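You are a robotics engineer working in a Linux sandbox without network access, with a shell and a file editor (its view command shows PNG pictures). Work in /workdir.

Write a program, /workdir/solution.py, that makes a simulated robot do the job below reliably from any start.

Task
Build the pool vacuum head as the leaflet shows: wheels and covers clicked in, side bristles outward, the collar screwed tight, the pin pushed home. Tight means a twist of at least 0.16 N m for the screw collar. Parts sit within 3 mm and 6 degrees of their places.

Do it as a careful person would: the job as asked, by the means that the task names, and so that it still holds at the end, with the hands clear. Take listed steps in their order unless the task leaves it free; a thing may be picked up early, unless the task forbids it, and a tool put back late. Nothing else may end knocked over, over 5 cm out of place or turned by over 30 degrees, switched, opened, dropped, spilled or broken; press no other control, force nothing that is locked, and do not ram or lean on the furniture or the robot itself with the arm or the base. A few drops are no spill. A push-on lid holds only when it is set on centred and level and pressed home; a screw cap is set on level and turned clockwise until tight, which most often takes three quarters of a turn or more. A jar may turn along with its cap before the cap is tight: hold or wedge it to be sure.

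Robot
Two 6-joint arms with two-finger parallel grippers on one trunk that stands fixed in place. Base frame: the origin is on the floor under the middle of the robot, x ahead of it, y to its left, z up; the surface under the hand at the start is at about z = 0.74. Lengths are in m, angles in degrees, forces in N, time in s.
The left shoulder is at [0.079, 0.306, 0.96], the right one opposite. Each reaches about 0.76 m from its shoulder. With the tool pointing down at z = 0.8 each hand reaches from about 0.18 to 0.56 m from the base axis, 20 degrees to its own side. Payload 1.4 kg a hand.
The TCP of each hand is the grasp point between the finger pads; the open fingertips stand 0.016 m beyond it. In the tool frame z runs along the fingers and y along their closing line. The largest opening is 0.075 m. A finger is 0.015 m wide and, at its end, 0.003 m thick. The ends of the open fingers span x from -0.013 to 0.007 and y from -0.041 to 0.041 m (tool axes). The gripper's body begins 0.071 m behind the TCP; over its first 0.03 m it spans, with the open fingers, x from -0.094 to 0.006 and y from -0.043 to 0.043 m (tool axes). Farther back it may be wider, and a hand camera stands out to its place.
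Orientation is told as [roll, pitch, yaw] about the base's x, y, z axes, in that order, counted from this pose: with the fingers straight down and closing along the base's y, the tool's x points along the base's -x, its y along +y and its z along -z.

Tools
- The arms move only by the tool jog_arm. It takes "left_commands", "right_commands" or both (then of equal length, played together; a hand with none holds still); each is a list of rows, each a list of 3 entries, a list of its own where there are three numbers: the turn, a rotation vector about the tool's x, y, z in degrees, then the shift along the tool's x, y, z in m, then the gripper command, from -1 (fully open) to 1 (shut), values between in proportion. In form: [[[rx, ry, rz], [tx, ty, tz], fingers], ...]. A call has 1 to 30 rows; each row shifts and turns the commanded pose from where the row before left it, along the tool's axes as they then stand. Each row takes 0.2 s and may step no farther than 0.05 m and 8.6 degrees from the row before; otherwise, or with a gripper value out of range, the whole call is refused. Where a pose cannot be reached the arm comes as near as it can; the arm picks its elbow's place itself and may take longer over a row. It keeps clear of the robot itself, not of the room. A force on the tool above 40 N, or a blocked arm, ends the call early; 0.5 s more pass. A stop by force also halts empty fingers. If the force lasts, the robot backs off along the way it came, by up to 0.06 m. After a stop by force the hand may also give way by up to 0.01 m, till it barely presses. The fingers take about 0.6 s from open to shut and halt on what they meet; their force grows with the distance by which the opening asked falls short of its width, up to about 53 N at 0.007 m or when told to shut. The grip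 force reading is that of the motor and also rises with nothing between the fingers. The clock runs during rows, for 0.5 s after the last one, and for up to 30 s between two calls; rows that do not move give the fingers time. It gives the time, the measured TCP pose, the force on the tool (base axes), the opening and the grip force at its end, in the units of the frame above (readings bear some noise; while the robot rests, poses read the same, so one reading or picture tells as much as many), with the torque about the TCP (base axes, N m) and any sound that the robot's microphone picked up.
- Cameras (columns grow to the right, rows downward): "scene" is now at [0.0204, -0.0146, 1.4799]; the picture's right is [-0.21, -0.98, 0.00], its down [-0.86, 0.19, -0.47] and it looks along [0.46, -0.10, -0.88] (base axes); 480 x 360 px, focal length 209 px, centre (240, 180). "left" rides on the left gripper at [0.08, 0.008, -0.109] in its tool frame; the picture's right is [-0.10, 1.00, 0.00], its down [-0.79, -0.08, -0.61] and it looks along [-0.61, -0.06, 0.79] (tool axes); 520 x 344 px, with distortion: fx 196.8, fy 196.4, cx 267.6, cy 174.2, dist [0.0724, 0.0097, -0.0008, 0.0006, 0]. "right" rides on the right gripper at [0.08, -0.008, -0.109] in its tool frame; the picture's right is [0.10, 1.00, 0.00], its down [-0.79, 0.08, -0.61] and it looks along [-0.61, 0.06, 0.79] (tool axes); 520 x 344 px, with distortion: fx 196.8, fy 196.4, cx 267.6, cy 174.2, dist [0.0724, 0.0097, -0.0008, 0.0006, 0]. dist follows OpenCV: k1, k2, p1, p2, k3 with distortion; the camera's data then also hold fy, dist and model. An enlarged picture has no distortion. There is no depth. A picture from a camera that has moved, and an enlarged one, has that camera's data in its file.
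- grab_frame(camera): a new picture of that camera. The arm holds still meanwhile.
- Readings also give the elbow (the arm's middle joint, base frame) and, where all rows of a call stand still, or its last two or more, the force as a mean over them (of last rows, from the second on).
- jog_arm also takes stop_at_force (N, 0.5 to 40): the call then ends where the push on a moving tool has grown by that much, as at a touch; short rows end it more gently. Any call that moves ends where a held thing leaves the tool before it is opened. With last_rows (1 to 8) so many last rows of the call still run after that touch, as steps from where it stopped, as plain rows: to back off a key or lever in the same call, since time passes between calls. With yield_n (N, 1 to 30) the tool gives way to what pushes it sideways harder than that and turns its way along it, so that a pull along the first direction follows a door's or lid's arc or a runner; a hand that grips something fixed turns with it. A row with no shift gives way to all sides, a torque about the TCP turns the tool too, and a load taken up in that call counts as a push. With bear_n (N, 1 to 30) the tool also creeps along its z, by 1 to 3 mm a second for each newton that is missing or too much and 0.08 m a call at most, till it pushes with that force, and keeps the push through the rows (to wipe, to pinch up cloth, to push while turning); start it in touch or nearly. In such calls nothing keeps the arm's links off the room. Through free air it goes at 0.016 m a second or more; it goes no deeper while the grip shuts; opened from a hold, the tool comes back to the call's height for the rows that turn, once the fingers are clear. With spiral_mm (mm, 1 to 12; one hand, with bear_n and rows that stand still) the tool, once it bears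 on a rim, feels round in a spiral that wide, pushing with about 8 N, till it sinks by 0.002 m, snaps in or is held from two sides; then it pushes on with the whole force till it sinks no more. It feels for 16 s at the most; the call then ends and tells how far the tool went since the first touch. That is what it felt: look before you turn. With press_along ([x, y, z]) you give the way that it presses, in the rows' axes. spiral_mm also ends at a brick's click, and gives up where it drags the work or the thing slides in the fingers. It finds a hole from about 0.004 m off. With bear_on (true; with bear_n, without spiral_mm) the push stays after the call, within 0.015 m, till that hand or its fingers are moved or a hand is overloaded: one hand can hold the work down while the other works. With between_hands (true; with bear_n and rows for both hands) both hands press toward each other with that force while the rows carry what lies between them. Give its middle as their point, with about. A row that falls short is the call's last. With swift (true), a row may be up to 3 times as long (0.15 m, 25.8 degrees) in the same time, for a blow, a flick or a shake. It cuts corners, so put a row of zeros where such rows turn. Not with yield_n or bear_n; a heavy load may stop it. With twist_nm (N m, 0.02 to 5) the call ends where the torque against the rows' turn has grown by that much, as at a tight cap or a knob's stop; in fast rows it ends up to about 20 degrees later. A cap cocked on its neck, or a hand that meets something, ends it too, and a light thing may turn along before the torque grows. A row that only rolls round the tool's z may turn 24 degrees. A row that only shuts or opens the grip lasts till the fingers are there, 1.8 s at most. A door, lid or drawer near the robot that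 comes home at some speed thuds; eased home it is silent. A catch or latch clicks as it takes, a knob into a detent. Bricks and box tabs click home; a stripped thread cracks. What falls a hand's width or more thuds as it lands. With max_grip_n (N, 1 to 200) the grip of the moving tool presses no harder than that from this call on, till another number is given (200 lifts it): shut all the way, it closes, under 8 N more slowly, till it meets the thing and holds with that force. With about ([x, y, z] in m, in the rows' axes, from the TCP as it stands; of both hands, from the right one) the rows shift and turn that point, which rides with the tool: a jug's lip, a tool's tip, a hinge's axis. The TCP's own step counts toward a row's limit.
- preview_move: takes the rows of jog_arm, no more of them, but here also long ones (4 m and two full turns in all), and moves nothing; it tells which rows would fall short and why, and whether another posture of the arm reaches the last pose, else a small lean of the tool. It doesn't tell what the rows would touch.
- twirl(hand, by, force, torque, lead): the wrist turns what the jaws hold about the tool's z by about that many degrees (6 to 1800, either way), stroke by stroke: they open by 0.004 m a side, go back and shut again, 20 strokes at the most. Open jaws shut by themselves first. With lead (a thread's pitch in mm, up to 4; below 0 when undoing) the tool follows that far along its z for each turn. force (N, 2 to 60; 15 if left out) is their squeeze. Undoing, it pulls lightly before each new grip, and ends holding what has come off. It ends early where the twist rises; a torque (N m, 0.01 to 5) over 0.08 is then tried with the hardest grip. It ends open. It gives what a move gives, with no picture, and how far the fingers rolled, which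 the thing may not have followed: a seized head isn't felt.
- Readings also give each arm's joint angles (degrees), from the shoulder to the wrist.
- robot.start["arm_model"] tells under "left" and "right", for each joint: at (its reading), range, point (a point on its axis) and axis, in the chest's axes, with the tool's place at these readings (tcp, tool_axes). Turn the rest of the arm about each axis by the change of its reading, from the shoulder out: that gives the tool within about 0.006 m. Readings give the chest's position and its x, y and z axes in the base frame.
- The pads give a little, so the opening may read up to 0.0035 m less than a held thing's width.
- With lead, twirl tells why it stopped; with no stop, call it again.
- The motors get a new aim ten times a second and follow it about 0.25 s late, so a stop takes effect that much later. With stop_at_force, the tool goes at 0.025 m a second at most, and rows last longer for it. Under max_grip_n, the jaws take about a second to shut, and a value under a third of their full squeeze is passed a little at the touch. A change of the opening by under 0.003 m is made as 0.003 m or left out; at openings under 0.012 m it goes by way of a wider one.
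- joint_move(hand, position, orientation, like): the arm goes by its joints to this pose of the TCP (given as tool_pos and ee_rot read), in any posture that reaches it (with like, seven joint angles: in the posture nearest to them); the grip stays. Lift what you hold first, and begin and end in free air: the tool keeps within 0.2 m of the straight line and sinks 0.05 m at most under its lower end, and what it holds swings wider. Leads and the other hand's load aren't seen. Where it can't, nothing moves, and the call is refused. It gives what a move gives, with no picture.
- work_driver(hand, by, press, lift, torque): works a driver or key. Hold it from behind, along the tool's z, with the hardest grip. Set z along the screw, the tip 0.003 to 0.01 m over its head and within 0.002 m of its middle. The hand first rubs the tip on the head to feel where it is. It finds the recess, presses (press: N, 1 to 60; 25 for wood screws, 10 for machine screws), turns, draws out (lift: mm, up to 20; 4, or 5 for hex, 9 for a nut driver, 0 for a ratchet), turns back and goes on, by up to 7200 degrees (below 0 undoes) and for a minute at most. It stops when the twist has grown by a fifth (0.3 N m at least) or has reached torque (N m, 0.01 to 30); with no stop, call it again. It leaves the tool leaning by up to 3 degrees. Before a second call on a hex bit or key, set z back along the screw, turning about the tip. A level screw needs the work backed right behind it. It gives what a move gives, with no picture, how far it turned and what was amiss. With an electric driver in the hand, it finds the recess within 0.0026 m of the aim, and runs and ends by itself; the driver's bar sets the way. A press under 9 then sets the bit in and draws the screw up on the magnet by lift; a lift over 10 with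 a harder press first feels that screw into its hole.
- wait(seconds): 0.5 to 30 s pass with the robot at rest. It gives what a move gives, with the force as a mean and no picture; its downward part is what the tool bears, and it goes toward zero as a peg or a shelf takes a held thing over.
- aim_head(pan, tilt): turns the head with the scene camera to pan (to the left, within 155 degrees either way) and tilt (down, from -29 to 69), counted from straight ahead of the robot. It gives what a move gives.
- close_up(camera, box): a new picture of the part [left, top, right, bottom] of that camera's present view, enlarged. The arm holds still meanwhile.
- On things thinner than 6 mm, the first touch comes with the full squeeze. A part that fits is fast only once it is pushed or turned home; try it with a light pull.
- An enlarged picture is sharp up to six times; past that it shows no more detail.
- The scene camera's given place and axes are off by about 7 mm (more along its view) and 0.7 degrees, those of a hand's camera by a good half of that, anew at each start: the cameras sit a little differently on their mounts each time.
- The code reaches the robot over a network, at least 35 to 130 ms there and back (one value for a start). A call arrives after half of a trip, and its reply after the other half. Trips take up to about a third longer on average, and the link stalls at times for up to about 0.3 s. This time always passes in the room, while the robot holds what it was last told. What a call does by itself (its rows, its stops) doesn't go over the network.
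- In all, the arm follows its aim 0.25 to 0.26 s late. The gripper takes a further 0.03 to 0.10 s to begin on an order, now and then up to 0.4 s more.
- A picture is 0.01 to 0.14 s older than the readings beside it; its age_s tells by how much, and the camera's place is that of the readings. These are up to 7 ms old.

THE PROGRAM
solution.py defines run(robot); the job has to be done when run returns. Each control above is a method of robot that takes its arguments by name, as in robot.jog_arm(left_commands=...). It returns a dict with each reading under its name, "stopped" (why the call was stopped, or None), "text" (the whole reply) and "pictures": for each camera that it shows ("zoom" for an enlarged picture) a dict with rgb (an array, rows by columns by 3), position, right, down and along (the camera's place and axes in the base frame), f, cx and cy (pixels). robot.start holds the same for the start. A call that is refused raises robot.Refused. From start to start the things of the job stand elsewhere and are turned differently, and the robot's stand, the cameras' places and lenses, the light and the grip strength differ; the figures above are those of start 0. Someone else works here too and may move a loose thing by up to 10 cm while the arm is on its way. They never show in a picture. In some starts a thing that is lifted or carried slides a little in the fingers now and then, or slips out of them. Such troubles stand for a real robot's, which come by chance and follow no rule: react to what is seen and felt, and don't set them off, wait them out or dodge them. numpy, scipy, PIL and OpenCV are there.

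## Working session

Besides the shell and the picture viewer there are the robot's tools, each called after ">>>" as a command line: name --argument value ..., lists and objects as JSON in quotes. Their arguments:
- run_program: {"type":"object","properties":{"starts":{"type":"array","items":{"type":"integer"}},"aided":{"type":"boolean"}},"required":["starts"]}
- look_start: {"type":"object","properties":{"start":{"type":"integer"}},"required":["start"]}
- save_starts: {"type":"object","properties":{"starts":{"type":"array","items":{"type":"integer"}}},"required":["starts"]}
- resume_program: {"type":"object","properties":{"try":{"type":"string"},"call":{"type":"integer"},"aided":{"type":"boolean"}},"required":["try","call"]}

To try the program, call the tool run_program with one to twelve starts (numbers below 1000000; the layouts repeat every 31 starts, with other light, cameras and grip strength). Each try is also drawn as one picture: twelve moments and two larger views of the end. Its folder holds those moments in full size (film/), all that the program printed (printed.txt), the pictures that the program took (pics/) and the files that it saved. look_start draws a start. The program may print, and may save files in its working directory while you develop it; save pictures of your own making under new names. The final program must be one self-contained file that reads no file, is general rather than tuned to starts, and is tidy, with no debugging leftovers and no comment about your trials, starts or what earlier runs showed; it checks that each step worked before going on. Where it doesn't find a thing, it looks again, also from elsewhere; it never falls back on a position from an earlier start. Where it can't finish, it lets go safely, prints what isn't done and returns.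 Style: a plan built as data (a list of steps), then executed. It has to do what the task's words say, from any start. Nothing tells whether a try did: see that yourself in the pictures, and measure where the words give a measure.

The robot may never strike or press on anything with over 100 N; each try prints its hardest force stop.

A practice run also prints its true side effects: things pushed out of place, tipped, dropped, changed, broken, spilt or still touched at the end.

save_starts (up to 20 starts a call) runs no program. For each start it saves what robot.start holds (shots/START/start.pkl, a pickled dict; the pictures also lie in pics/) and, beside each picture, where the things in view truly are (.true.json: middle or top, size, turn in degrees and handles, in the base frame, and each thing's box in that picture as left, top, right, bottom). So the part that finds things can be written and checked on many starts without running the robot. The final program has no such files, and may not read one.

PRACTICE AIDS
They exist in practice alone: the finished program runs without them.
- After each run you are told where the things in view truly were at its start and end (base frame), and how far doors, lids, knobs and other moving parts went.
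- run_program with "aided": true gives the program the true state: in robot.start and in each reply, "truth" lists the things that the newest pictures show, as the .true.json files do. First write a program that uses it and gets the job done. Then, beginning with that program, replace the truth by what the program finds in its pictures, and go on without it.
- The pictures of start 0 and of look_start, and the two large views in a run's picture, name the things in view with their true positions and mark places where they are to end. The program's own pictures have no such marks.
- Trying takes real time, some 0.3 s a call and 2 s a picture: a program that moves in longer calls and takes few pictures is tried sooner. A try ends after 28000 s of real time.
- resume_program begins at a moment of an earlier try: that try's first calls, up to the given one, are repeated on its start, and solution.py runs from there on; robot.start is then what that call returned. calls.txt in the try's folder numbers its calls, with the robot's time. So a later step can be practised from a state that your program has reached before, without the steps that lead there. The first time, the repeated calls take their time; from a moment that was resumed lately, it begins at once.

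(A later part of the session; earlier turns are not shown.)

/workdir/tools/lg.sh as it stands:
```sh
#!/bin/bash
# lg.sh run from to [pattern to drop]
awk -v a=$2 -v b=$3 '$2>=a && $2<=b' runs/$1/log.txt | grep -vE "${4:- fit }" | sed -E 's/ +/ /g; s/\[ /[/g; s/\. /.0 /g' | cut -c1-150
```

View /workdir/runs/014_start35/film.png

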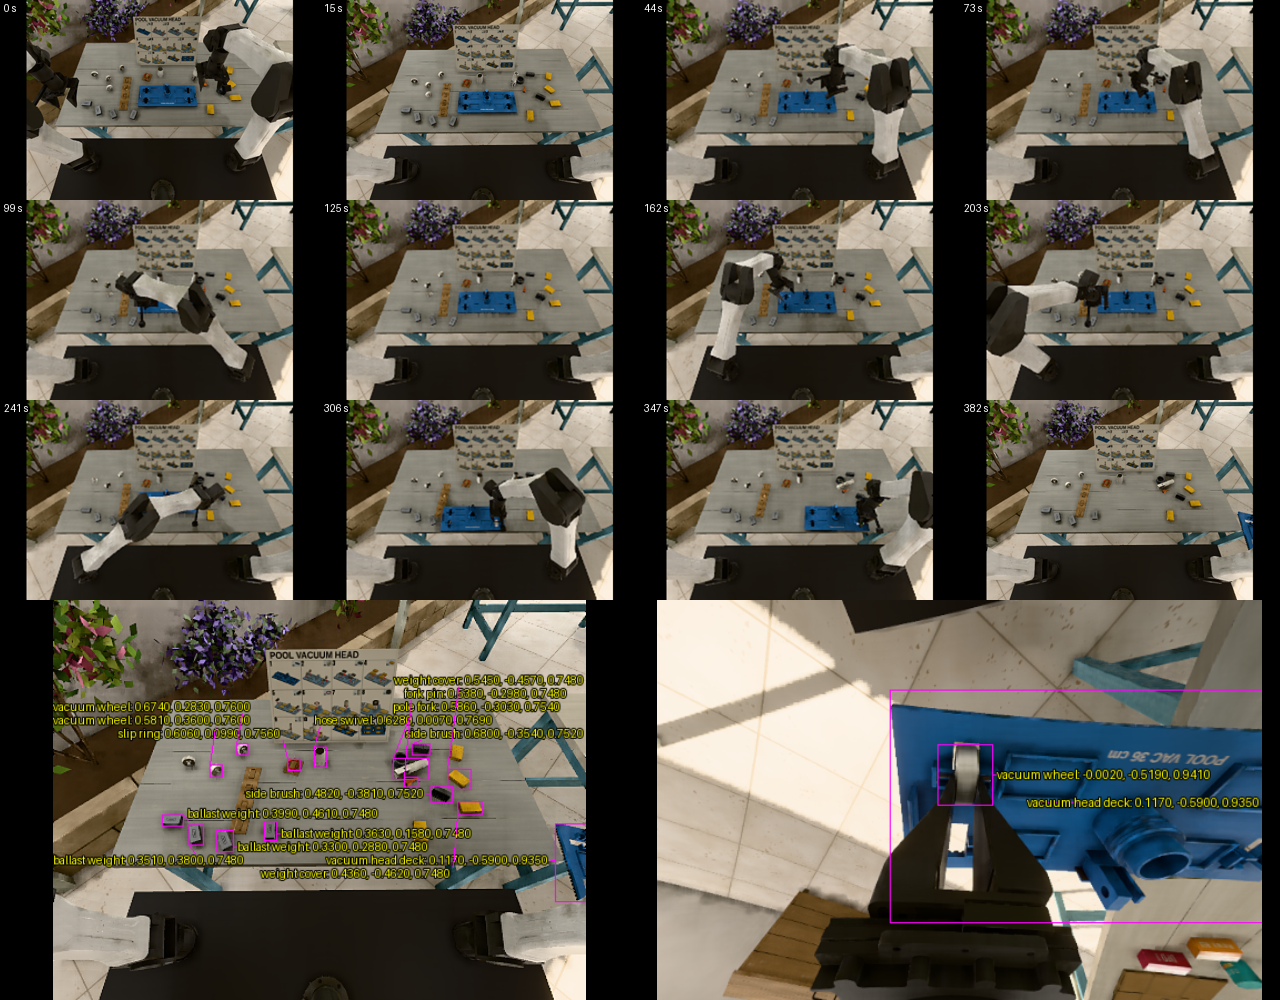

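```bash
cd /workdir && ls -la --time-style=full-iso runs/014_start49 runs/014_start35 | head -40; ls -la --time-style=full-iso runs/014_start49/state | head -30; ls -la --time-style=full-iso solution.py
```

```text
runs/014_start35:
total 6332
drwxr-xr-x  6 agent agent    4096 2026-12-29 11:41:50.381660113 +0000 .
drwxr-xr-x 49 agent agent    4096 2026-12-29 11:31:11.213688817 +0000 ..
-rw-r--r--  1 agent agent    4257 1970-01-01 00:00:00.000000000 +0000 calls.txt
-rw-r--r--  1 agent agent 4757054 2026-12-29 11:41:06.989662062 +0000 data.pkl
drwxr-xr-x  2 agent agent    4096 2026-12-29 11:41:50.337660115 +0000 film
-rw-r--r--  1 agent agent 1566443 1970-01-01 00:00:00.000000000 +0000 film.png
-rw-r--r--  1 agent agent    5822 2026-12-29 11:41:06.981662062 +0000 log.txt
drwxr-xr-x  2 agent agent    4096 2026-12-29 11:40:34.893663503 +0000 ov
drwxr-xr-x  2 agent agent   12288 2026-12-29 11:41:03.457436121 +0000 pics
-rw-r--r--  1 agent agent      63 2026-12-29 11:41:06.981662062 +0000 printed.txt
-rw-r--r--  1 agent agent  100495 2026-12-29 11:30:49.225049794 +0000 solution.py
drwxr-xr-x  2 agent agent    4096 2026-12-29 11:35:34.869676977 +0000 state

runs/014_start49:
total 48192
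drwxr-xr-x  6 agent agent     4096 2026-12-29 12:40:25.925502234 +0000 .
drwxr-xr-x 49 agent agent     4096 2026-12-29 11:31:11.213688817 +0000 ..
-rw-r--r--  1 agent agent    33656 1970-01-01 00:00:00.000000000 +0000 calls.txt
-rw-r--r--  1 agent agent 47386206 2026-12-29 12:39:07.705505746 +0000 data.pkl
drwxr-xr-x  2 agent agent     4096 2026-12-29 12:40:25.737502242 +0000 film
-rw-r--r--  1 agent agent  1624204 1970-01-01 00:00:00.000000000 +0000 film.png
-rw-r--r--  1 agent agent    61739 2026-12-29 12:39:07.621505750 +0000 log.txt
drwxr-xr-x  2 agent agent    36864 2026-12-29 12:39:01.061506045 +0000 ov
drwxr-xr-x  2 agent agent    61440 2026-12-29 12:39:00.610182966 +0000 pics
-rw-r--r--  1 agent agent       63 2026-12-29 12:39:07.621505750 +0000 printed.txt
-rw-r--r--  1 agent agent   100495 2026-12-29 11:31:09.878542445 +0000 solution.py
drwxr-xr-x  2 agent agent     4096 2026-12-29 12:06:59.114647604 +0000 state
total 268
drwxr-xr-x 2 agent agent  4096 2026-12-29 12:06:59.114647604 +0000 .
drwxr-xr-x 6 agent agent  4096 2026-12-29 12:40:25.925502234 +0000 ..
-rw-r--r-- 1 agent agent 17837 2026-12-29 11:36:01.034174364 +0000 00.pkl
-rw-r--r-- 1 agent agent 17990 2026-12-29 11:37:29.448309259 +0000 01.pkl
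-rw-r--r-- 1 agent agent 17991 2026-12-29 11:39:53.716310746 +0000 02.pkl
-rw-r--r-- 1 agent agent 17991 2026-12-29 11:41:44.932549081 +0000 03.pkl
-rw-r--r-- 1 agent agent 17992 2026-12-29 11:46:46.331042216 +0000 04.pkl
-rw-r--r-- 1 agent agent 17992 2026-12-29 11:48:40.089619272 +0000 05.pkl
-rw-r--r-- 1 agent agent 17992 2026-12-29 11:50:10.849171529 +0000 06.pkl
-rw-r--r-- 1 agent agent 17992 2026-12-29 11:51:54.948272526 +0000 07.pkl
-rw-r--r-- 1 agent agent 17992 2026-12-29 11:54:27.101975338 +0000 08.pkl
-rw-r--r-- 1 agent agent 17993 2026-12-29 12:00:40.209609374 +0000 09.pkl
-rw-r--r-- 1 agent agent 17993 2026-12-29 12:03:04.091619967 +0000 10.pkl
-rw-r--r-- 1 agent agent 17993 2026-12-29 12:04:26.113961130 +0000 11.pkl
-rw-r--r-- 1 agent agent 17993 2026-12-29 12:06:59.117490758 +0000 12.pkl
-rw-r--r-- 1 agent agent 100495 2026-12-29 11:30:08.419325115 +0000 solution.py
```

```bash
cd /workdir && tools/lg.sh 014_start31 200 720 " fit |trim|calib" | head -90
```

```text
 106 239 sweep [0.6 -0.4 0.7] []
 106 239 STATE 00
 106 239 choose [5.4 4.0 7.4 4.1] True
 111 255 take wheel left 4.0 at [464.0 356.8 761.1] w 0.0141 q [-8.0 47.2 82.7 47.0 90.6 8.2]
 116 263 grip 13.2 14.1 53.4
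 118 265 held 0.50 [0.1 -0.4 -0.6 -0.1 -0.0 1.0 ] w 13.2
 118 265 place False [288.4 225.6 786.3] q [10.2 12.8 140.5 24.3 90.1 68.7]
 124 277 choose [5.4 7.4 4.1 0.9] True
 130 295 take wheel right 0.8 at [284.0 221.8 759.0 ] w 0.0141 q [66.1 63.9 52.3 41.9 92.9 4.6]
 135 302 grip 13.2 14.1 52.9
 137 304 held 0.52 [-0.5 0.0 0.5 0.0 -0.0 0.0 ] w 13.2
 137 304 place True [314.3 -272.6 786.3] q [5.6 16.6 134.7 22.7 92.1 4.3]
 143 313 standing [7.5 0.3 35.8] [0.0 -2.2 0.4]
 143 313 align [0.7 0.0 0.5]
 146 316 standing [-8.3 -1.2 16.8] [-0.3 2.6 -0.1]
 149 319 standing [-6.3 -1.0 10.8] [-0.3 1.7 0.1]
 149 319 WIGGLE
 154 329 standing [-6.0 -0.9 10.7] [-0.2 1.7 0.9]
 154 329 WIGGLE
 159 339 standing [-6.1 -0.9 10.7] [-0.1 1.7 0.7]
 159 339 WIGGLE
 164 348 standing [-6.0 -0.9 10.7] [-0.2 1.7 0.7]
 164 348 WIGGLE
 166 356 TROUBLE Trouble('the wheel is stuck on its way in')
 167 359 place False [336.1 -370.5 784.5] q [-24.0 26.5 122.4 37.2 86.9 65.0 ]
 170 367 held 0.52 [-0.5 0.1 1.1 -0.0 -0.0 -0.2] w 13.0
 174 376 choose [6.2 7.4 4.9 0.0 ] True
 178 379 take wheel right 0.0 at [333.3 -364.2 760.5] w 0.0141 q [-20.9 23.5 125.2 35.5 91.5 68.5]
 183 386 grip 13.0 14.1 53.0
 185 389 held 0.51 [-0.5 0.0 0.5 0.2 0.0 -0.1] w 13.0
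 185 389 place True [315.6 -271.8 788.0 ] q [5.1 23.9 124.2 35.6 90.8 3.9]
 189 396 held 0.66 [0.6 -0.0 -1.2 -0.0 0.0 -0.1] w 13.0
 192 399 standing [7.3 1.5 34.2] [0.3 -2.3 -0.3]
 192 399 align [0.3 0.7 0.3]
 195 402 standing [-5.7 0.4 18.6] [-0.0 1.6 -0.3]
 198 405 standing [-0.4 0.2 4.3] [-0.1 0.2 -0.3]
 199 405 HEARD snap
 199 407 KEYS {'heard': 'snap'}
 201 407 standing [-0.7 -0.4 1.4] [-0.2 0.1 -0.2]
 206 413 SEATED wheel 0.59 0.59 [-0.0 -0.1 0.5 0.1 0.0 0.5] [-0.5 -0.1 1.2] snap
 206 413 STATE 01
 206 413 choose [5.6 7.5 4.4] True
 212 430 take wheel left 4.4 at [549.6 191.5 760.7] w 0.0141 q [14.0 58.0 61.8 48.7 84.2 -34.6]
 219 441 grip 13.2 14.1 53.1
 221 443 held 0.43 [-0.9 -0.5 -0.0 0.3 -0.0 0.4] w 13.2
 221 443 place False [460.7 -98.8 781.8] q [45.6 63.0 53.9 35.4 83.8 -14.7]
 228 458 choose [5.6 7.6 0.1] True
 235 479 take wheel right 0.1 at [467.2 -112.9 759.8] w 0.0141 q [31.8 51.1 77.6 54.6 95.6 -87.9]
 244 494 grip 13.4 14.1 53.2
 246 496 held 0.56 [0.5 0.3 0.5 -0.9 0.0 0.2] w 13.2
 246 496 place True [386.1 -271.6 787.7] q [5.3 28.6 115.5 30.0 93.5 4.0 ]
 252 505 standing [6.0 0.6 35.7] [-0.0 -1.4 0.1]
 252 505 align [0.3 0.2 0.1]
 255 508 standing [-5.4 -0.5 19.2] [-0.6 2.2 0.0 ]
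 258 511 standing [-6.0 -0.4 10.9] [-0.5 1.0 -0.0 ]
 258 511 WIGGLE
 263 520 deck 0.35 [-1.5 -0.4 0.7 0.0 1.2 -0.0 ]
 263 520 standing [-4.0 -0.5 11.4] [-0.8 -0.1 0.3]
 263 520 WIGGLE
 268 531 standing [-1.2 -0.7 3.0 ] [0.1 1.2 0.2]
 271 533 standing [-0.8 -0.5 0.9] [0.1 0.4 0.2]
 272 536 press 10 [-1.7 1.1 14.4]
 273 536 HEARD snap
 273 538 press 20 [1.0 0.6 23.7]
 278 543 SEATED wheel 0.57 0.59 [-0.1 -0.1 0.1 -0.1 -0.0 0.2] [-1.1 -0.1 1.5] snap
 278 543 STATE 02
 278 543 choose [1.5 inf] False
 284 559 take wheel left 1.5 at [206.2 51.6 760.2] w 0.0141 q [35.4 40.9 114.3 40.8 59.6 53.1]
 291 571 grip 13.0 14.1 52.6
 293 573 held 0.52 [-0.1 -0.6 -0.1 0.3 0.0 -0.4] w 13.0
 293 573 place True [311.7 -3.7 785.1] q [51.1 36.9 100.3 33.1 98.5 49.3]
 298 584 held 0.55 [0.8 0.2 -1.2 -0.6 -0.0 0.4] w 13.0
 301 587 standing [2.8 -3.0 34.9] [-1.0 -0.9 0.1]
 301 587 align [0.5 0.3 0.1]
 304 590 standing [-2.2 2.0 19.5] [0.6 0.7 0.1]
 307 593 standing [-0.6 -0.0 4.5] [0.3 0.1 0.3]
 310 596 standing [-0.8 0.2 1.2] [0.0 0.0 -0.]
 311 598 press 10 [2.3 -2.0 14.8]
 312 598 HEARD snap
 312 600 KEYS {'left hand out of reach, approached as far as the arm can': "row 3 (row 3: the arm would meet the robot's body; short by 0.006 m and 1.
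 313 600 TROUBLE Halted('left hand out of reach, approached as far as the arm can')
 314 603 place False [240.3 60.7 782.6] q [60.7 31.0 113.6 36.2 91.6 -31.1]
 316 606 HEARD pop
 318 614 held 0.25 [0.7 -2.6 -1.3 2.2 0.0 -1.7] w 17.4
 322 623 choose [7.2 0.0 ] True
 326 626 take wheel left 0.0 at [284.6 11.2 761.2] w 0.0141 q [55.1 39.9 95.4 41.2 89.4 -9.5]
 333 638 grip 13.0 14.1 53.7
 335 640 held 0.66 [0.2 -0.2 -0.6 -0.0 0.0 -0.0 ] w 13.0
 335 640 place True [311.8 -3.8 785.9] q [47.5 42.8 90.9 43.4 89.5 46.1]
 339 646 deck 0.08 [-0.4 -1.3 -1.5 -1.2 -0.5 -1.2]
```

```bash
cd /workdir && tools/lg.sh 014_start33 200 730 " fit |trim|calib" | head -100
```

```text
 100 215 STATE 00
 100 215 choose [4.3 5.1 4.4 4.3] True
 104 223 take wheel left 4.3 at [388.3 387.8 761.8] w 0.0141 q [-11.1 40.7 96.6 48.0 90.3 -28.9]
 111 234 grip 13.0 14.1 51.0
 113 236 held 0.53 [-0.2 -0.0 -0.7 0.6 -0.0 -0.5] w 13.0
 113 236 place False [464.1 2.5 782.9] q [35.8 64.0 50.8 56.7 83.3 -22.0 ]
 121 252 choose [5.1 4.4 4.3 0.1] True
 128 270 take wheel right 0.0 at [470.2 -4.0 760.8] w 0.0141 q [31.3 60.1 57.7 59.2 89.9 94.6]
 137 285 grip 13.0 14.1 40.6
 139 287 held 0.46 [-0.6 -0.3 -0.9 0.9 -0.1 0.7] w 13.0
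 139 287 place True [310.4 -205.0 784.0 ] q [18.2 22.5 126.4 28.9 89.6 20.8]
 145 296 standing [4.9 1.8 33.8] [0.9 -1.7 -1.0 ]
 145 296 align [1.1 0.5 1.1]
 149 301 standing [7.1 1.8 33.6] [0.9 -2.2 0.1]
 149 301 align [1.3 0.4 0.1]
 153 305 standing [6.8 1.7 33.7] [0.9 -2.1 0.1]
 153 305 align [0.9 0.4 0.1]
 156 308 standing [-4.6 -2.0 18.4] [-0.4 1.3 -0.2]
 159 310 standing [-5.4 -2.1 16.8] [-0.5 1.6 -0.1]
 159 310 WIGGLE
 164 320 standing [-5.3 -1.8 16.7] [0.0 1.6 -0.1]
 164 320 WIGGLE
 169 330 standing [-5.3 -1.8 16.7] [-0.5 1.4 0.1]
 169 330 WIGGLE
 174 339 standing [-5.4 -1.8 16.7] [-0.6 1.3 0.2]
 174 339 WIGGLE
 176 347 TROUBLE Trouble('the wheel is stuck on its way in')
 177 350 place False [371.8 -289.6 782.9] q [9.8 23.8 124.8 29.0 90.7 -77.4]
 184 366 choose [5.1 4.4 4.3 0.0 ] True
 188 369 take wheel right 0.0 at [369.9 -293.5 760.9] w 0.0141 q [9.2 23.1 124.6 30.4 90.4 -78.2]
 195 380 grip 13.2 14.1 49.4
 197 382 held 0.49 [-0.6 -0.1 -0.1 0.1 -0.0 -0.1] w 13.2
 197 382 place True [309.9 -203.2 784.5] q [18.9 22.5 126.2 29.2 90.2 21.5]
 203 392 standing [5.5 1.4 33.3] [0.4 -1.6 0.5]
 203 392 align [0.0 0.0 0.5]
 206 395 standing [-4.2 -1.4 19.8] [-0.3 1.4 0.8]
 209 397 standing [-3.7 -1.3 16.4] [-0.3 1.1 -0.5]
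 209 397 WIGGLE
 214 407 standing [-3.8 -1.7 16.4] [-0.4 1.0 -0.1]
 214 407 WIGGLE
 219 417 standing [-3.8 -1.9 16.5] [-0.6 1.0 -0.4]
 219 417 WIGGLE
 224 426 standing [-3.9 -1.8 16.6] [-0.3 1.0 0.4]
 224 426 WIGGLE
 226 434 TROUBLE Trouble('the wheel is stuck on its way in')
 227 436 place False [373.1 -291.4 783.9] q [4.7 29.8 114.6 33.8 90.4 -22.2]
 234 451 choose [5.1 4.4 4.3 0.0 ] True
 238 454 take wheel right 0.0 at [367.2 -290.7 761.3] w 0.0141 q [5.0 28.3 116.1 33.5 90.5 -22.2]
 245 465 grip 13.2 14.1 41.1
 247 468 held 0.54 [-0.5 -0.2 0.1 0.2 -0.0 -0.8] w 13.2
 247 468 place True [310.8 -204.4 785.7] q [18.7 22.0 126.4 29.1 90.4 21.7]
 254 477 standing [5.3 2.6 34.9] [0.7 -2.0 -0.0 ]
 254 477 align [0.9 0.8 0.0 ]
 257 480 standing [-6.0 -1.0 19.4] [-0.3 1.4 0.1]
 260 482 standing [-1.3 0.2 4.3] [-0.1 0.4 -0.4]
 263 485 standing [-0.6 0.3 1.6] [-0.0 0.2 -0.0 ]
 264 487 press 10 [-1.4 0.1 12.7]
 265 487 HEARD snap
 265 489 KEYS {'heard': 'snap'}
 265 489 press 20 [0.3 0.1 22.9]
 270 494 SEATED wheel 0.61 0.62 [-0.2 -0.1 0.6 0.1 -0.0 0.0 ] [-1.6 -0.2 2.8] snap
 270 494 STATE 01
 270 494 choose [4.9 3.0 2.8] False
 276 508 take wheel left 2.8 at [445.3 475.9 763.3] w 0.0141 q [-25.9 54.3 69.7 56.7 87.2 10.1]
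 283 519 grip 13.0 14.1 40.6
 285 521 held 0.38 [-0.7 -0.1 -0.1 0.7 -0.0 0.1] w 13.0
 285 521 place True [374.1 -204.3 785.2] q [67.6 74.2 40.3 53.4 114.3 -113.2]
 292 535 deck 0.43 [1.2 -0.3 2.9 -0.0 0.0 0.2]
 292 535 standing [0.5 1.6 27.2] [0.1 0.2 -0.2]
 292 535 align [1.9 1.3 0.3]
 296 539 standing [1.0 1.6 27.2] [0.2 -0.1 -0.4]
 296 539 align [1.6 1.9 0.4]
 300 544 standing [-1.5 0.2 23.4] [0.3 0.4 -0.7]
 300 544 align [0.8 1.4 0.5]
 304 548 standing [-1.9 1.6 20.7] [0.6 0.5 -1.4]
 304 548 align [1.7 1.1 1.2]
 308 552 standing [-2.0 1.8 19.2] [-0.3 0.6 -0.8]
 308 552 align [1.0 1.2 0.7]
 312 556 standing [-2.8 1.8 17.9] [-0.3 0.8 -0.5]
 312 556 align [0.7 2.1 0.4]
 316 560 standing [-2.7 1.7 17.9] [-0.4 0.7 -0.5]
 316 560 align [0.7 2.1 0.3]
 320 564 standing [-2.5 1.8 18.1] [-0.4 0.6 -0.5]
 320 564 align [0.7 1.8 0.4]
 325 570 standing [0.0 1.6 17.8] [-0.4 -0.4 -0.1]
 328 572 standing [-0.2 0.3 2.3] [0.5 -0.2 0.1]
 331 575 standing [0.4 -1.0 2.3] [-0.0 -0.4 0.6]
 332 577 press 10 [-0.1 -4.5 13.5]
 333 577 HEARD snap
 333 579 KEYS {'stopped in row 6 (left hand)': 'the arm was blocked; the commanded pose is now the measured one', 'stops so far': '1'}
 333 579 STOPPED stopped in row 6 (left hand): the arm was blocked; the commanded pose is now the measured one | time: 579.4 left_tool_pos: [0.3779, -
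 334 580 TROUBLE Halted('stopped in row 6 (left hand): the arm was blocked; the commanded pose is now the measured one')
 335 582 place False [449.8 5.9 781.5] q [35.9 54.6 69.7 42.6 81.6 -21.9]
 337 586 HEARD pop
 339 594 held 0.67 [2.8 -0.1 1.4 -0.4 -0.0 0.7] w 13.2
 343 601 choose [6.7 2.9 0.6] True
 355 628 take wheel right 0.5 at [447.8 19.7 763.2] w 0.0141 q [43.8 59.5 57.4 56.8 85.6 -69.5]
 361 638 grip 13.2 14.1 51.8
 363 640 held 0.35 [-0.9 -0.7 0.6 1.9 -0.1 -0.7] w 13.2
 363 640 place True [375.9 -198.3 785.5] q [19.3 18.9 131.4 7.4 97.0 21.0 ]
```

```bash
cd /workdir && tools/lg.sh 014_start34 200 1100 " fit |trim|calib|choose|grip|KEYS" | cut -c1-110 | head -230
```

```text
 109 230 sweep [0.6 -0.2 0.7] []
 109 230 STATE 00
 115 249 take wheel left 0.5 at [349.2 496.6 761.9] w 0.0141 q [-29.6 37.2 101.2 40.8 90.8 0.5]
 122 259 held 0.51 [-0.1 0.1 0.1 0.2 0.0 -0.4] w 13.1
 122 259 place True [335.0 -82.0 785.4] q [55.1 55.5 67.2 50.0 107.4 55.0 ]
 129 270 standing [3.1 -5.3 33.5] [-1.0 -0.8 -0.0 ]
 129 270 align [2.9 0.5 0.0 ]
 133 274 standing [2.1 -3.8 33.5] [-0.6 -0.6 -0.2]
 133 274 align [1.1 0.5 0.2]
 137 279 standing [1.6 -3.0 33.7] [-0.5 -0.5 -0.1]
 137 279 align [0.1 0.4 0.1]
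 140 282 standing [-1.1 1.6 20.2] [1.0 0.4 0.1]
 143 284 standing [-0.4 0.3 2.9] [0.2 -0.0 0.0 ]
 146 287 standing [-0.1 0.2 0.9] [0.1 -0.1 0.1]
 147 287 HEARD snap
 147 289 press 10 [0.6 -2.0 15.3]
 152 294 SEATED wheel 0.57 0.60 [-0.1 0.1 0.4 0.1 0.0 0.2] [-1.7 0.1 2.0 ] snap
 152 294 STATE 01
 158 306 take wheel left 1.0 at [417.6 447.9 761.0 ] w 0.0141 q [-12.5 45.2 88.0 50.7 91.1 -56.2]
 165 316 held 0.51 [0.1 -0.1 0.1 0.2 0.0 -0.6] w 13.1
 165 316 place True [407.0 -81.2 785.8] q [51.2 59.7 61.1 43.1 114.4 49.0 ]
 172 327 standing [1.7 -4.7 38.1] [-1.3 -0.4 -0.3]
 172 327 align [0.1 1.7 0.3]
 176 332 standing [2.7 -3.8 38.5] [-1.1 -0.7 -0.4]
 176 332 align [0.3 0.5 0.5]
 179 334 standing [-2.3 1.9 19.5] [0.8 0.7 -0.2]
 182 338 deck 0.33 [-0.4 -0.4 -0.8 -0.3 -0.5 -0.3]
 182 338 held 0.53 [-0.1 -0.1 1.4 -0.1 0.0 0.3] w 13.1
 182 338 standing [0.1 0.7 11.5] [0.8 0.7 -0.3]
 182 338 WIGGLE
 187 348 standing [0.2 0.4 4.1] [-0.5 -0.0 0.3]
 190 351 standing [-0.3 0.4 0.8] [-0.2 0.1 0.1]
 191 354 press 10 [2.1 -4.3 15.5]
 192 354 HEARD snap
 192 355 press 20 [-0.2 0.0 23.2]
 197 360 SEATED wheel 0.58 0.59 [-0.1 -0.1 0.7 -0.7 0.0 -0.2] [-1.6 -0.1 1.8] snap
 197 360 STATE 02
 203 372 take wheel left 0.1 at [473.5 261.5 761.5] w 0.0141 q [11.5 54.3 70.0 59.9 90.7 -44.2]
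 214 388 held 0.51 [0.2 0.0 -0.5 0.4 -0.0 -0.5] w 13.1
 214 388 place True [339.2 186.1 784.5] q [21.0 35.0 106.6 43.0 90.9 22.2]
 220 396 standing [3.7 -1.4 34.8] [-0.3 -1.3 -0.3]
 220 396 align [1.7 0.2 0.4]
 224 400 standing [4.4 -1.7 34.9] [-0.4 -1.4 -0.2]
 224 400 align [1.1 0.2 0.2]
 227 403 standing [-5.4 2.1 18.4] [0.9 1.6 -0.3]
 230 406 standing [-5.9 2.2 17.0 ] [0.8 1.4 -0.2]
 230 406 WIGGLE
 235 416 standing [-5.8 2.1 17.0 ] [0.7 1.5 -0.4]
 235 416 WIGGLE
 240 426 standing [-5.8 2.1 16.9] [0.7 1.5 -0.5]
 240 426 WIGGLE
 245 436 standing [-5.8 2.1 16.9] [0.7 1.5 -0.5]
 245 436 WIGGLE
 247 444 TROUBLE Trouble('the wheel is stuck on its way in')
 248 446 place False [239.8 126.1 784.8] q [49.3 24.7 123.8 35.8 91.1 -39.3]
 258 463 take wheel left 0.0 at [237.9 128.6 760.8] w 0.0141 q [49.2 23.9 124.4 35.8 90.8 -39.0 ]
 267 476 held 0.44 [-0.5 0.0 0.0 0.3 0.0 -0.3] w 13.1
 267 476 place True [339.6 187.2 786.5] q [21.0 34.3 107.1 42.6 91.3 22.5]
 273 484 standing [5.7 -0.9 34.4] [-0.4 -1.7 0.5]
 273 484 align [0.2 1.6 0.5]
 277 488 standing [5.0 -2.8 34.7] [-1.0 -1.5 0.4]
 277 488 align [0.2 0.6 0.4]
 280 491 standing [-3.8 0.6 19.9] [0.2 1.2 0.4]
 283 494 standing [-0.8 -0.2 4.9] [-0.3 0.2 0.1]
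 286 496 standing [-1.0 0.2 2.4] [-0.2 0.2 0.3]
 287 498 press 10 [1.9 -0.6 14.9]
 288 498 HEARD snap
 288 500 press 20 [-0.4 -0.8 24.2]
 293 505 SEATED wheel 0.57 0.62 [-0.2 0.2 0.7 0.1 -0.0 0.1] [-1.5 0.2 2.9] snap
 293 505 STATE 03
 297 512 take wheel left 2.1 at [630.7 360.9 761.5] w 0.0141 q [-10.9 68.6 47.4 42.9 58.7 -46.9]
 310 533 held 0.43 [-1.7 -0.1 0.7 0.2 -0.0 1.3] w 13.1
 310 533 place True [409.3 186.5 786.1] q [19.1 38.9 98.1 37.9 94.6 20.4]
 317 543 standing [4.2 -3.2 40.3] [-0.2 -1.5 0.2]
 317 543 align [2.6 1.5 0.3]
 321 548 standing [6.8 -3.6 40.5] [-0.2 -2.1 0.6]
 321 548 align [0.3 0.6 0.7]
 324 550 standing [-3.9 0.0 20.5] [1.0 1.1 0.1]
 327 554 standing [-2.4 1.7 16.7] [0.1 0.7 0.3]
 327 554 WIGGLE
 332 563 standing [-2.4 1.9 16.8] [0.3 0.7 -0.2]
 332 563 WIGGLE
 337 573 standing [-2.3 2.1 16.9] [0.3 0.6 -0.2]
 337 573 WIGGLE
 342 583 standing [-2.1 2.1 16.7] [0.5 0.6 -0.5]
 342 583 WIGGLE
 344 590 TROUBLE Trouble('the wheel is stuck on its way in')
 345 593 place False [491.9 242.2 785.3] q [2.6 50.8 78.3 54.0 86.2 94.3]
 355 609 take wheel left 0.0 at [494.3 238.6 761.4] w 0.0141 q [4.6 51.7 75.2 57.3 91.1 95.9]
 364 622 held 0.49 [-0.2 0.1 0.5 0.2 0.0 -0.2] w 13.1
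 364 622 place True [412.5 186.0 786.0 ] q [17.9 47.2 83.8 53.0 91.5 19.0 ]
 370 630 standing [3.5 -2.0 36.2] [-0.4 -1.4 -0.0 ]
 370 630 align [1.4 0.8 0.0 ]
 374 634 standing [5.7 -2.8 36.1] [-0.5 -1.9 -0.1]
 374 634 align [0.9 1.0 0.1]
 377 637 standing [-2.4 -0.0 18.4] [0.4 0.8 -0.2]
 380 640 standing [-1.4 -0.3 3.6] [0.1 0.5 -0.1]
 383 642 standing [-1.2 -0.1 1.7] [0.3 0.1 -0.1]
 384 644 press 10 [-3.0 1.2 13.4]
 385 644 HEARD snap
 385 646 press 20 [0.9 -0.9 24.7]
 390 651 SEATED wheel 0.54 0.57 [-0.1 0.2 0.8 0.2 -0.0 -0.3] [-1.5 0.3 2.8] snap
 390 651 STATE 04
 394 656 take weight left 0.2 at [277.2 408.3 747.7] w 0.0296 q [-23.8 26.2 128.4 29.1 91.6 23.6]
 403 669 held 0.58 [-1.3 -0.1 0.7 -0.2 -0.3 -0.4] w 29.4
 403 669 place True [339.2 -25.3 780.7] q [50.9 57.2 65.2 59.6 87.7 -37.3]
 406 677 TROUBLE Halted('stopped in row 16 (left hand): the held thing left the tool; the commanded pose is no
 424 707 sweep [0.5 -0.1 0.7] []
 430 723 take weight left 0.2 at [331.5 265.9 749.2] w 0.0296 q [14.0 32.8 116.3 35.6 91.4 -24.4]
 441 739 held 0.60 [-1.2 -0.1 -0.1 0.4 1.9 0.3] w 29.4
 441 739 place True [338.9 -26.3 780.1] q [51.8 57.8 64.5 59.9 90.0 -36.3]
 448 750 standing [3.9 -4.0 16.4] [-1.2 -0.9 0.1]
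 448 750 align [0.1 0.6 0.1]
 451 753 standing [-0.1 0.7 1.2] [0.8 0.5 -0.0 ]
 454 756 standing [-0.0 0.8 1.5] [0.4 0.1 0.0 ]
 455 758 press 6 [-2.2 0.5 6.7]
 460 763 SEATED weight 0.70 0.72 [0.1 0.3 -0.5 -0.8 -0.2 0.1] [0.3 1.0 0.6] 
 460 763 STATE 05
 466 773 take weight left 0.9 at [514.1 537.8 748.8] w 0.0296 q [-25.9 61.7 60.8 45.7 78.1 -36.4]
 475 786 held 0.59 [-0.1 -0.2 -1.5 0.6 2.1 0.7] w 29.7
 475 786 place False [239.8 388.7 762.5] q [-13.9 11.0 151.7 15.5 112.0 76.9]
 487 811 take weight left 1.3 at [233.1 388.4 748.1] w 0.0296 q [-22.7 11.5 149.7 18.9 100.6 67.5]
 494 820 held 0.58 [-1.3 -0.1 1.0 -0.2 1.5 0.0 ] w 29.4
 494 820 place True [410.7 -20.0 780.4] q [43.0 62.9 53.7 59.9 82.6 -45.3]
 499 832 held 0.61 [0.9 0.1 2.5 0.1 -2.2 0.9] w 29.4
 502 834 standing [1.3 -1.6 14.1] [-0.6 -0.2 -0.1]
 502 834 align [2.1 0.4 0.1]
 506 838 standing [2.4 -2.9 14.4] [-0.8 -0.0 -0.4]
 506 838 align [0.7 0.7 0.4]
 509 841 held 0.59 [0.7 0.2 -0.1 -0.5 -1.3 -0.1] w 29.4
 509 841 standing [-0.3 1.1 1.2] [-1.1 0.4 -0.2]
 512 843 standing [-0.3 0.4 2.6] [-0.1 0.3 0.1]
 513 846 press 6 [-6.3 7.0 6.9]
 518 850 SEATED weight 0.64 0.67 [-0.2 0.2 0.5 0.2 -0.0 0.6] [-0.2 1.2 1.7] 
 518 850 STATE 06
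 523 860 take weight left 3.3 at [581.4 593.0 750.0 ] w 0.0296 q [-26.0 74.7 37.6 41.4 94.0 6.0 ]
 540 888 held 0.59 [-2.8 -0.0 0.7 -0.1 0.9 -0.0 ] w 29.2
 540 888 place True [339.0 134.3 780.2] q [23.9 26.9 123.1 20.7 62.2 -61.4]
 544 896 deck 0.45 [0.3 2.8 0.7 -0.1 0.2 0.2]
 544 896 held 0.46 [-0.5 -0.0 -0.1 0.5 -1.5 0.6] w 29.2
 547 900 held 0.54 [3.1 -0.0 2.5 -0.4 1.3 -0.4] w 29.2
 547 900 standing [7.4 -1.0 13.2] [0.5 -2.1 0.5]
 547 900 align [1.4 2.4 0.4]
 551 904 standing [4.0 -2.0 13.] [0.2 -1.0 0.0 ]
 551 904 align [1.3 0.2 0.0 ]
 555 908 standing [3.7 -2.0 12.9] [0.1 -0.8 -0.0 ]
 555 908 align [1.5 0.3 0.0 ]
 559 912 standing [4.3 -2.1 13.2] [0.1 -0.9 -0.0 ]
 559 912 align [1.1 0.2 0.0 ]
 563 916 standing [6.7 -3.0 13.7] [-0.2 -1.4 0.0 ]
 563 916 align [1.4 0.0 0.1]
 567 920 standing [6.6 -3.0 13.7] [-0.1 -1.5 0.1]
 567 920 align [1.3 0.0 0.1]
 571 924 standing [6.6 -3.0 13.7] [-0.2 -1.4 0.1]
 571 924 align [1.3 0.0 0.1]
 575 928 standing [6.9 -3.0 13.9] [-0.2 -1.6 0.1]
 575 928 align [1.5 0.2 0.1]
 580 934 standing [-0.7 0.2 0.7] [0.4 0.8 -0.3]
 583 937 standing [-0.6 -0.1 0.9] [-0.2 0.2 0.0 ]
 584 939 press 6 [0.5 -0.5 6.9]
 589 944 SEATED weight 0.63 0.64 [-0.4 0.1 -0.4 -0.8 -0.4 0.2] [-0.5 0.5 -0.1] 
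 589 944 STATE 07
 597 958 take weight left 5.2 at [613.2 460.9 748.6] w 0.0296 q [-20.8 76.8 35.4 50.3 55.2 -54.2]
 601 963 TROUBLE Lost('the weight is not where it was')
 620 994 take weight left 0.9 at [570.4 420.9 748.9] w 0.0296 q [-11.1 64.5 55.6 44.2 87.1 -10.3]
 637 1020 held 0.52 [-0.8 -0.1 0.7 0.1 -0.7 0.1] w 29.2
 637 1020 place True [410.5 133.8 784.4] q [24.2 39.7 97.1 39.2 72.6 -62.8]
 639 1025 TROUBLE Halted('stopped in row 16 (left hand): the held thing left the tool; the commanded pose is n
 658 1054 take weight left 8.8 at [473.6 206.7 748.1] w 0.0536 q [14.4 51.3 80.6 41.6 91.1 2.8]
 665 1064 held 0.53 [-1.3 0.0 0.7 0.5 2.7 0.4] w 53.6
 665 1064 place False [239.9 191.8 764.4] q [33.2 15.3 144.0 17.7 80.8 -54.4]
 669 1075 held 0.43 [0.4 0.0 0.5 -0.2 -3.2 -0.1] w 53.6
 679 1094 take weight left 2.5 at [242.7 187.5 749.7] w 0.0296 q [22.9 39.5 112.8 50.2 83.1 23.7]
```

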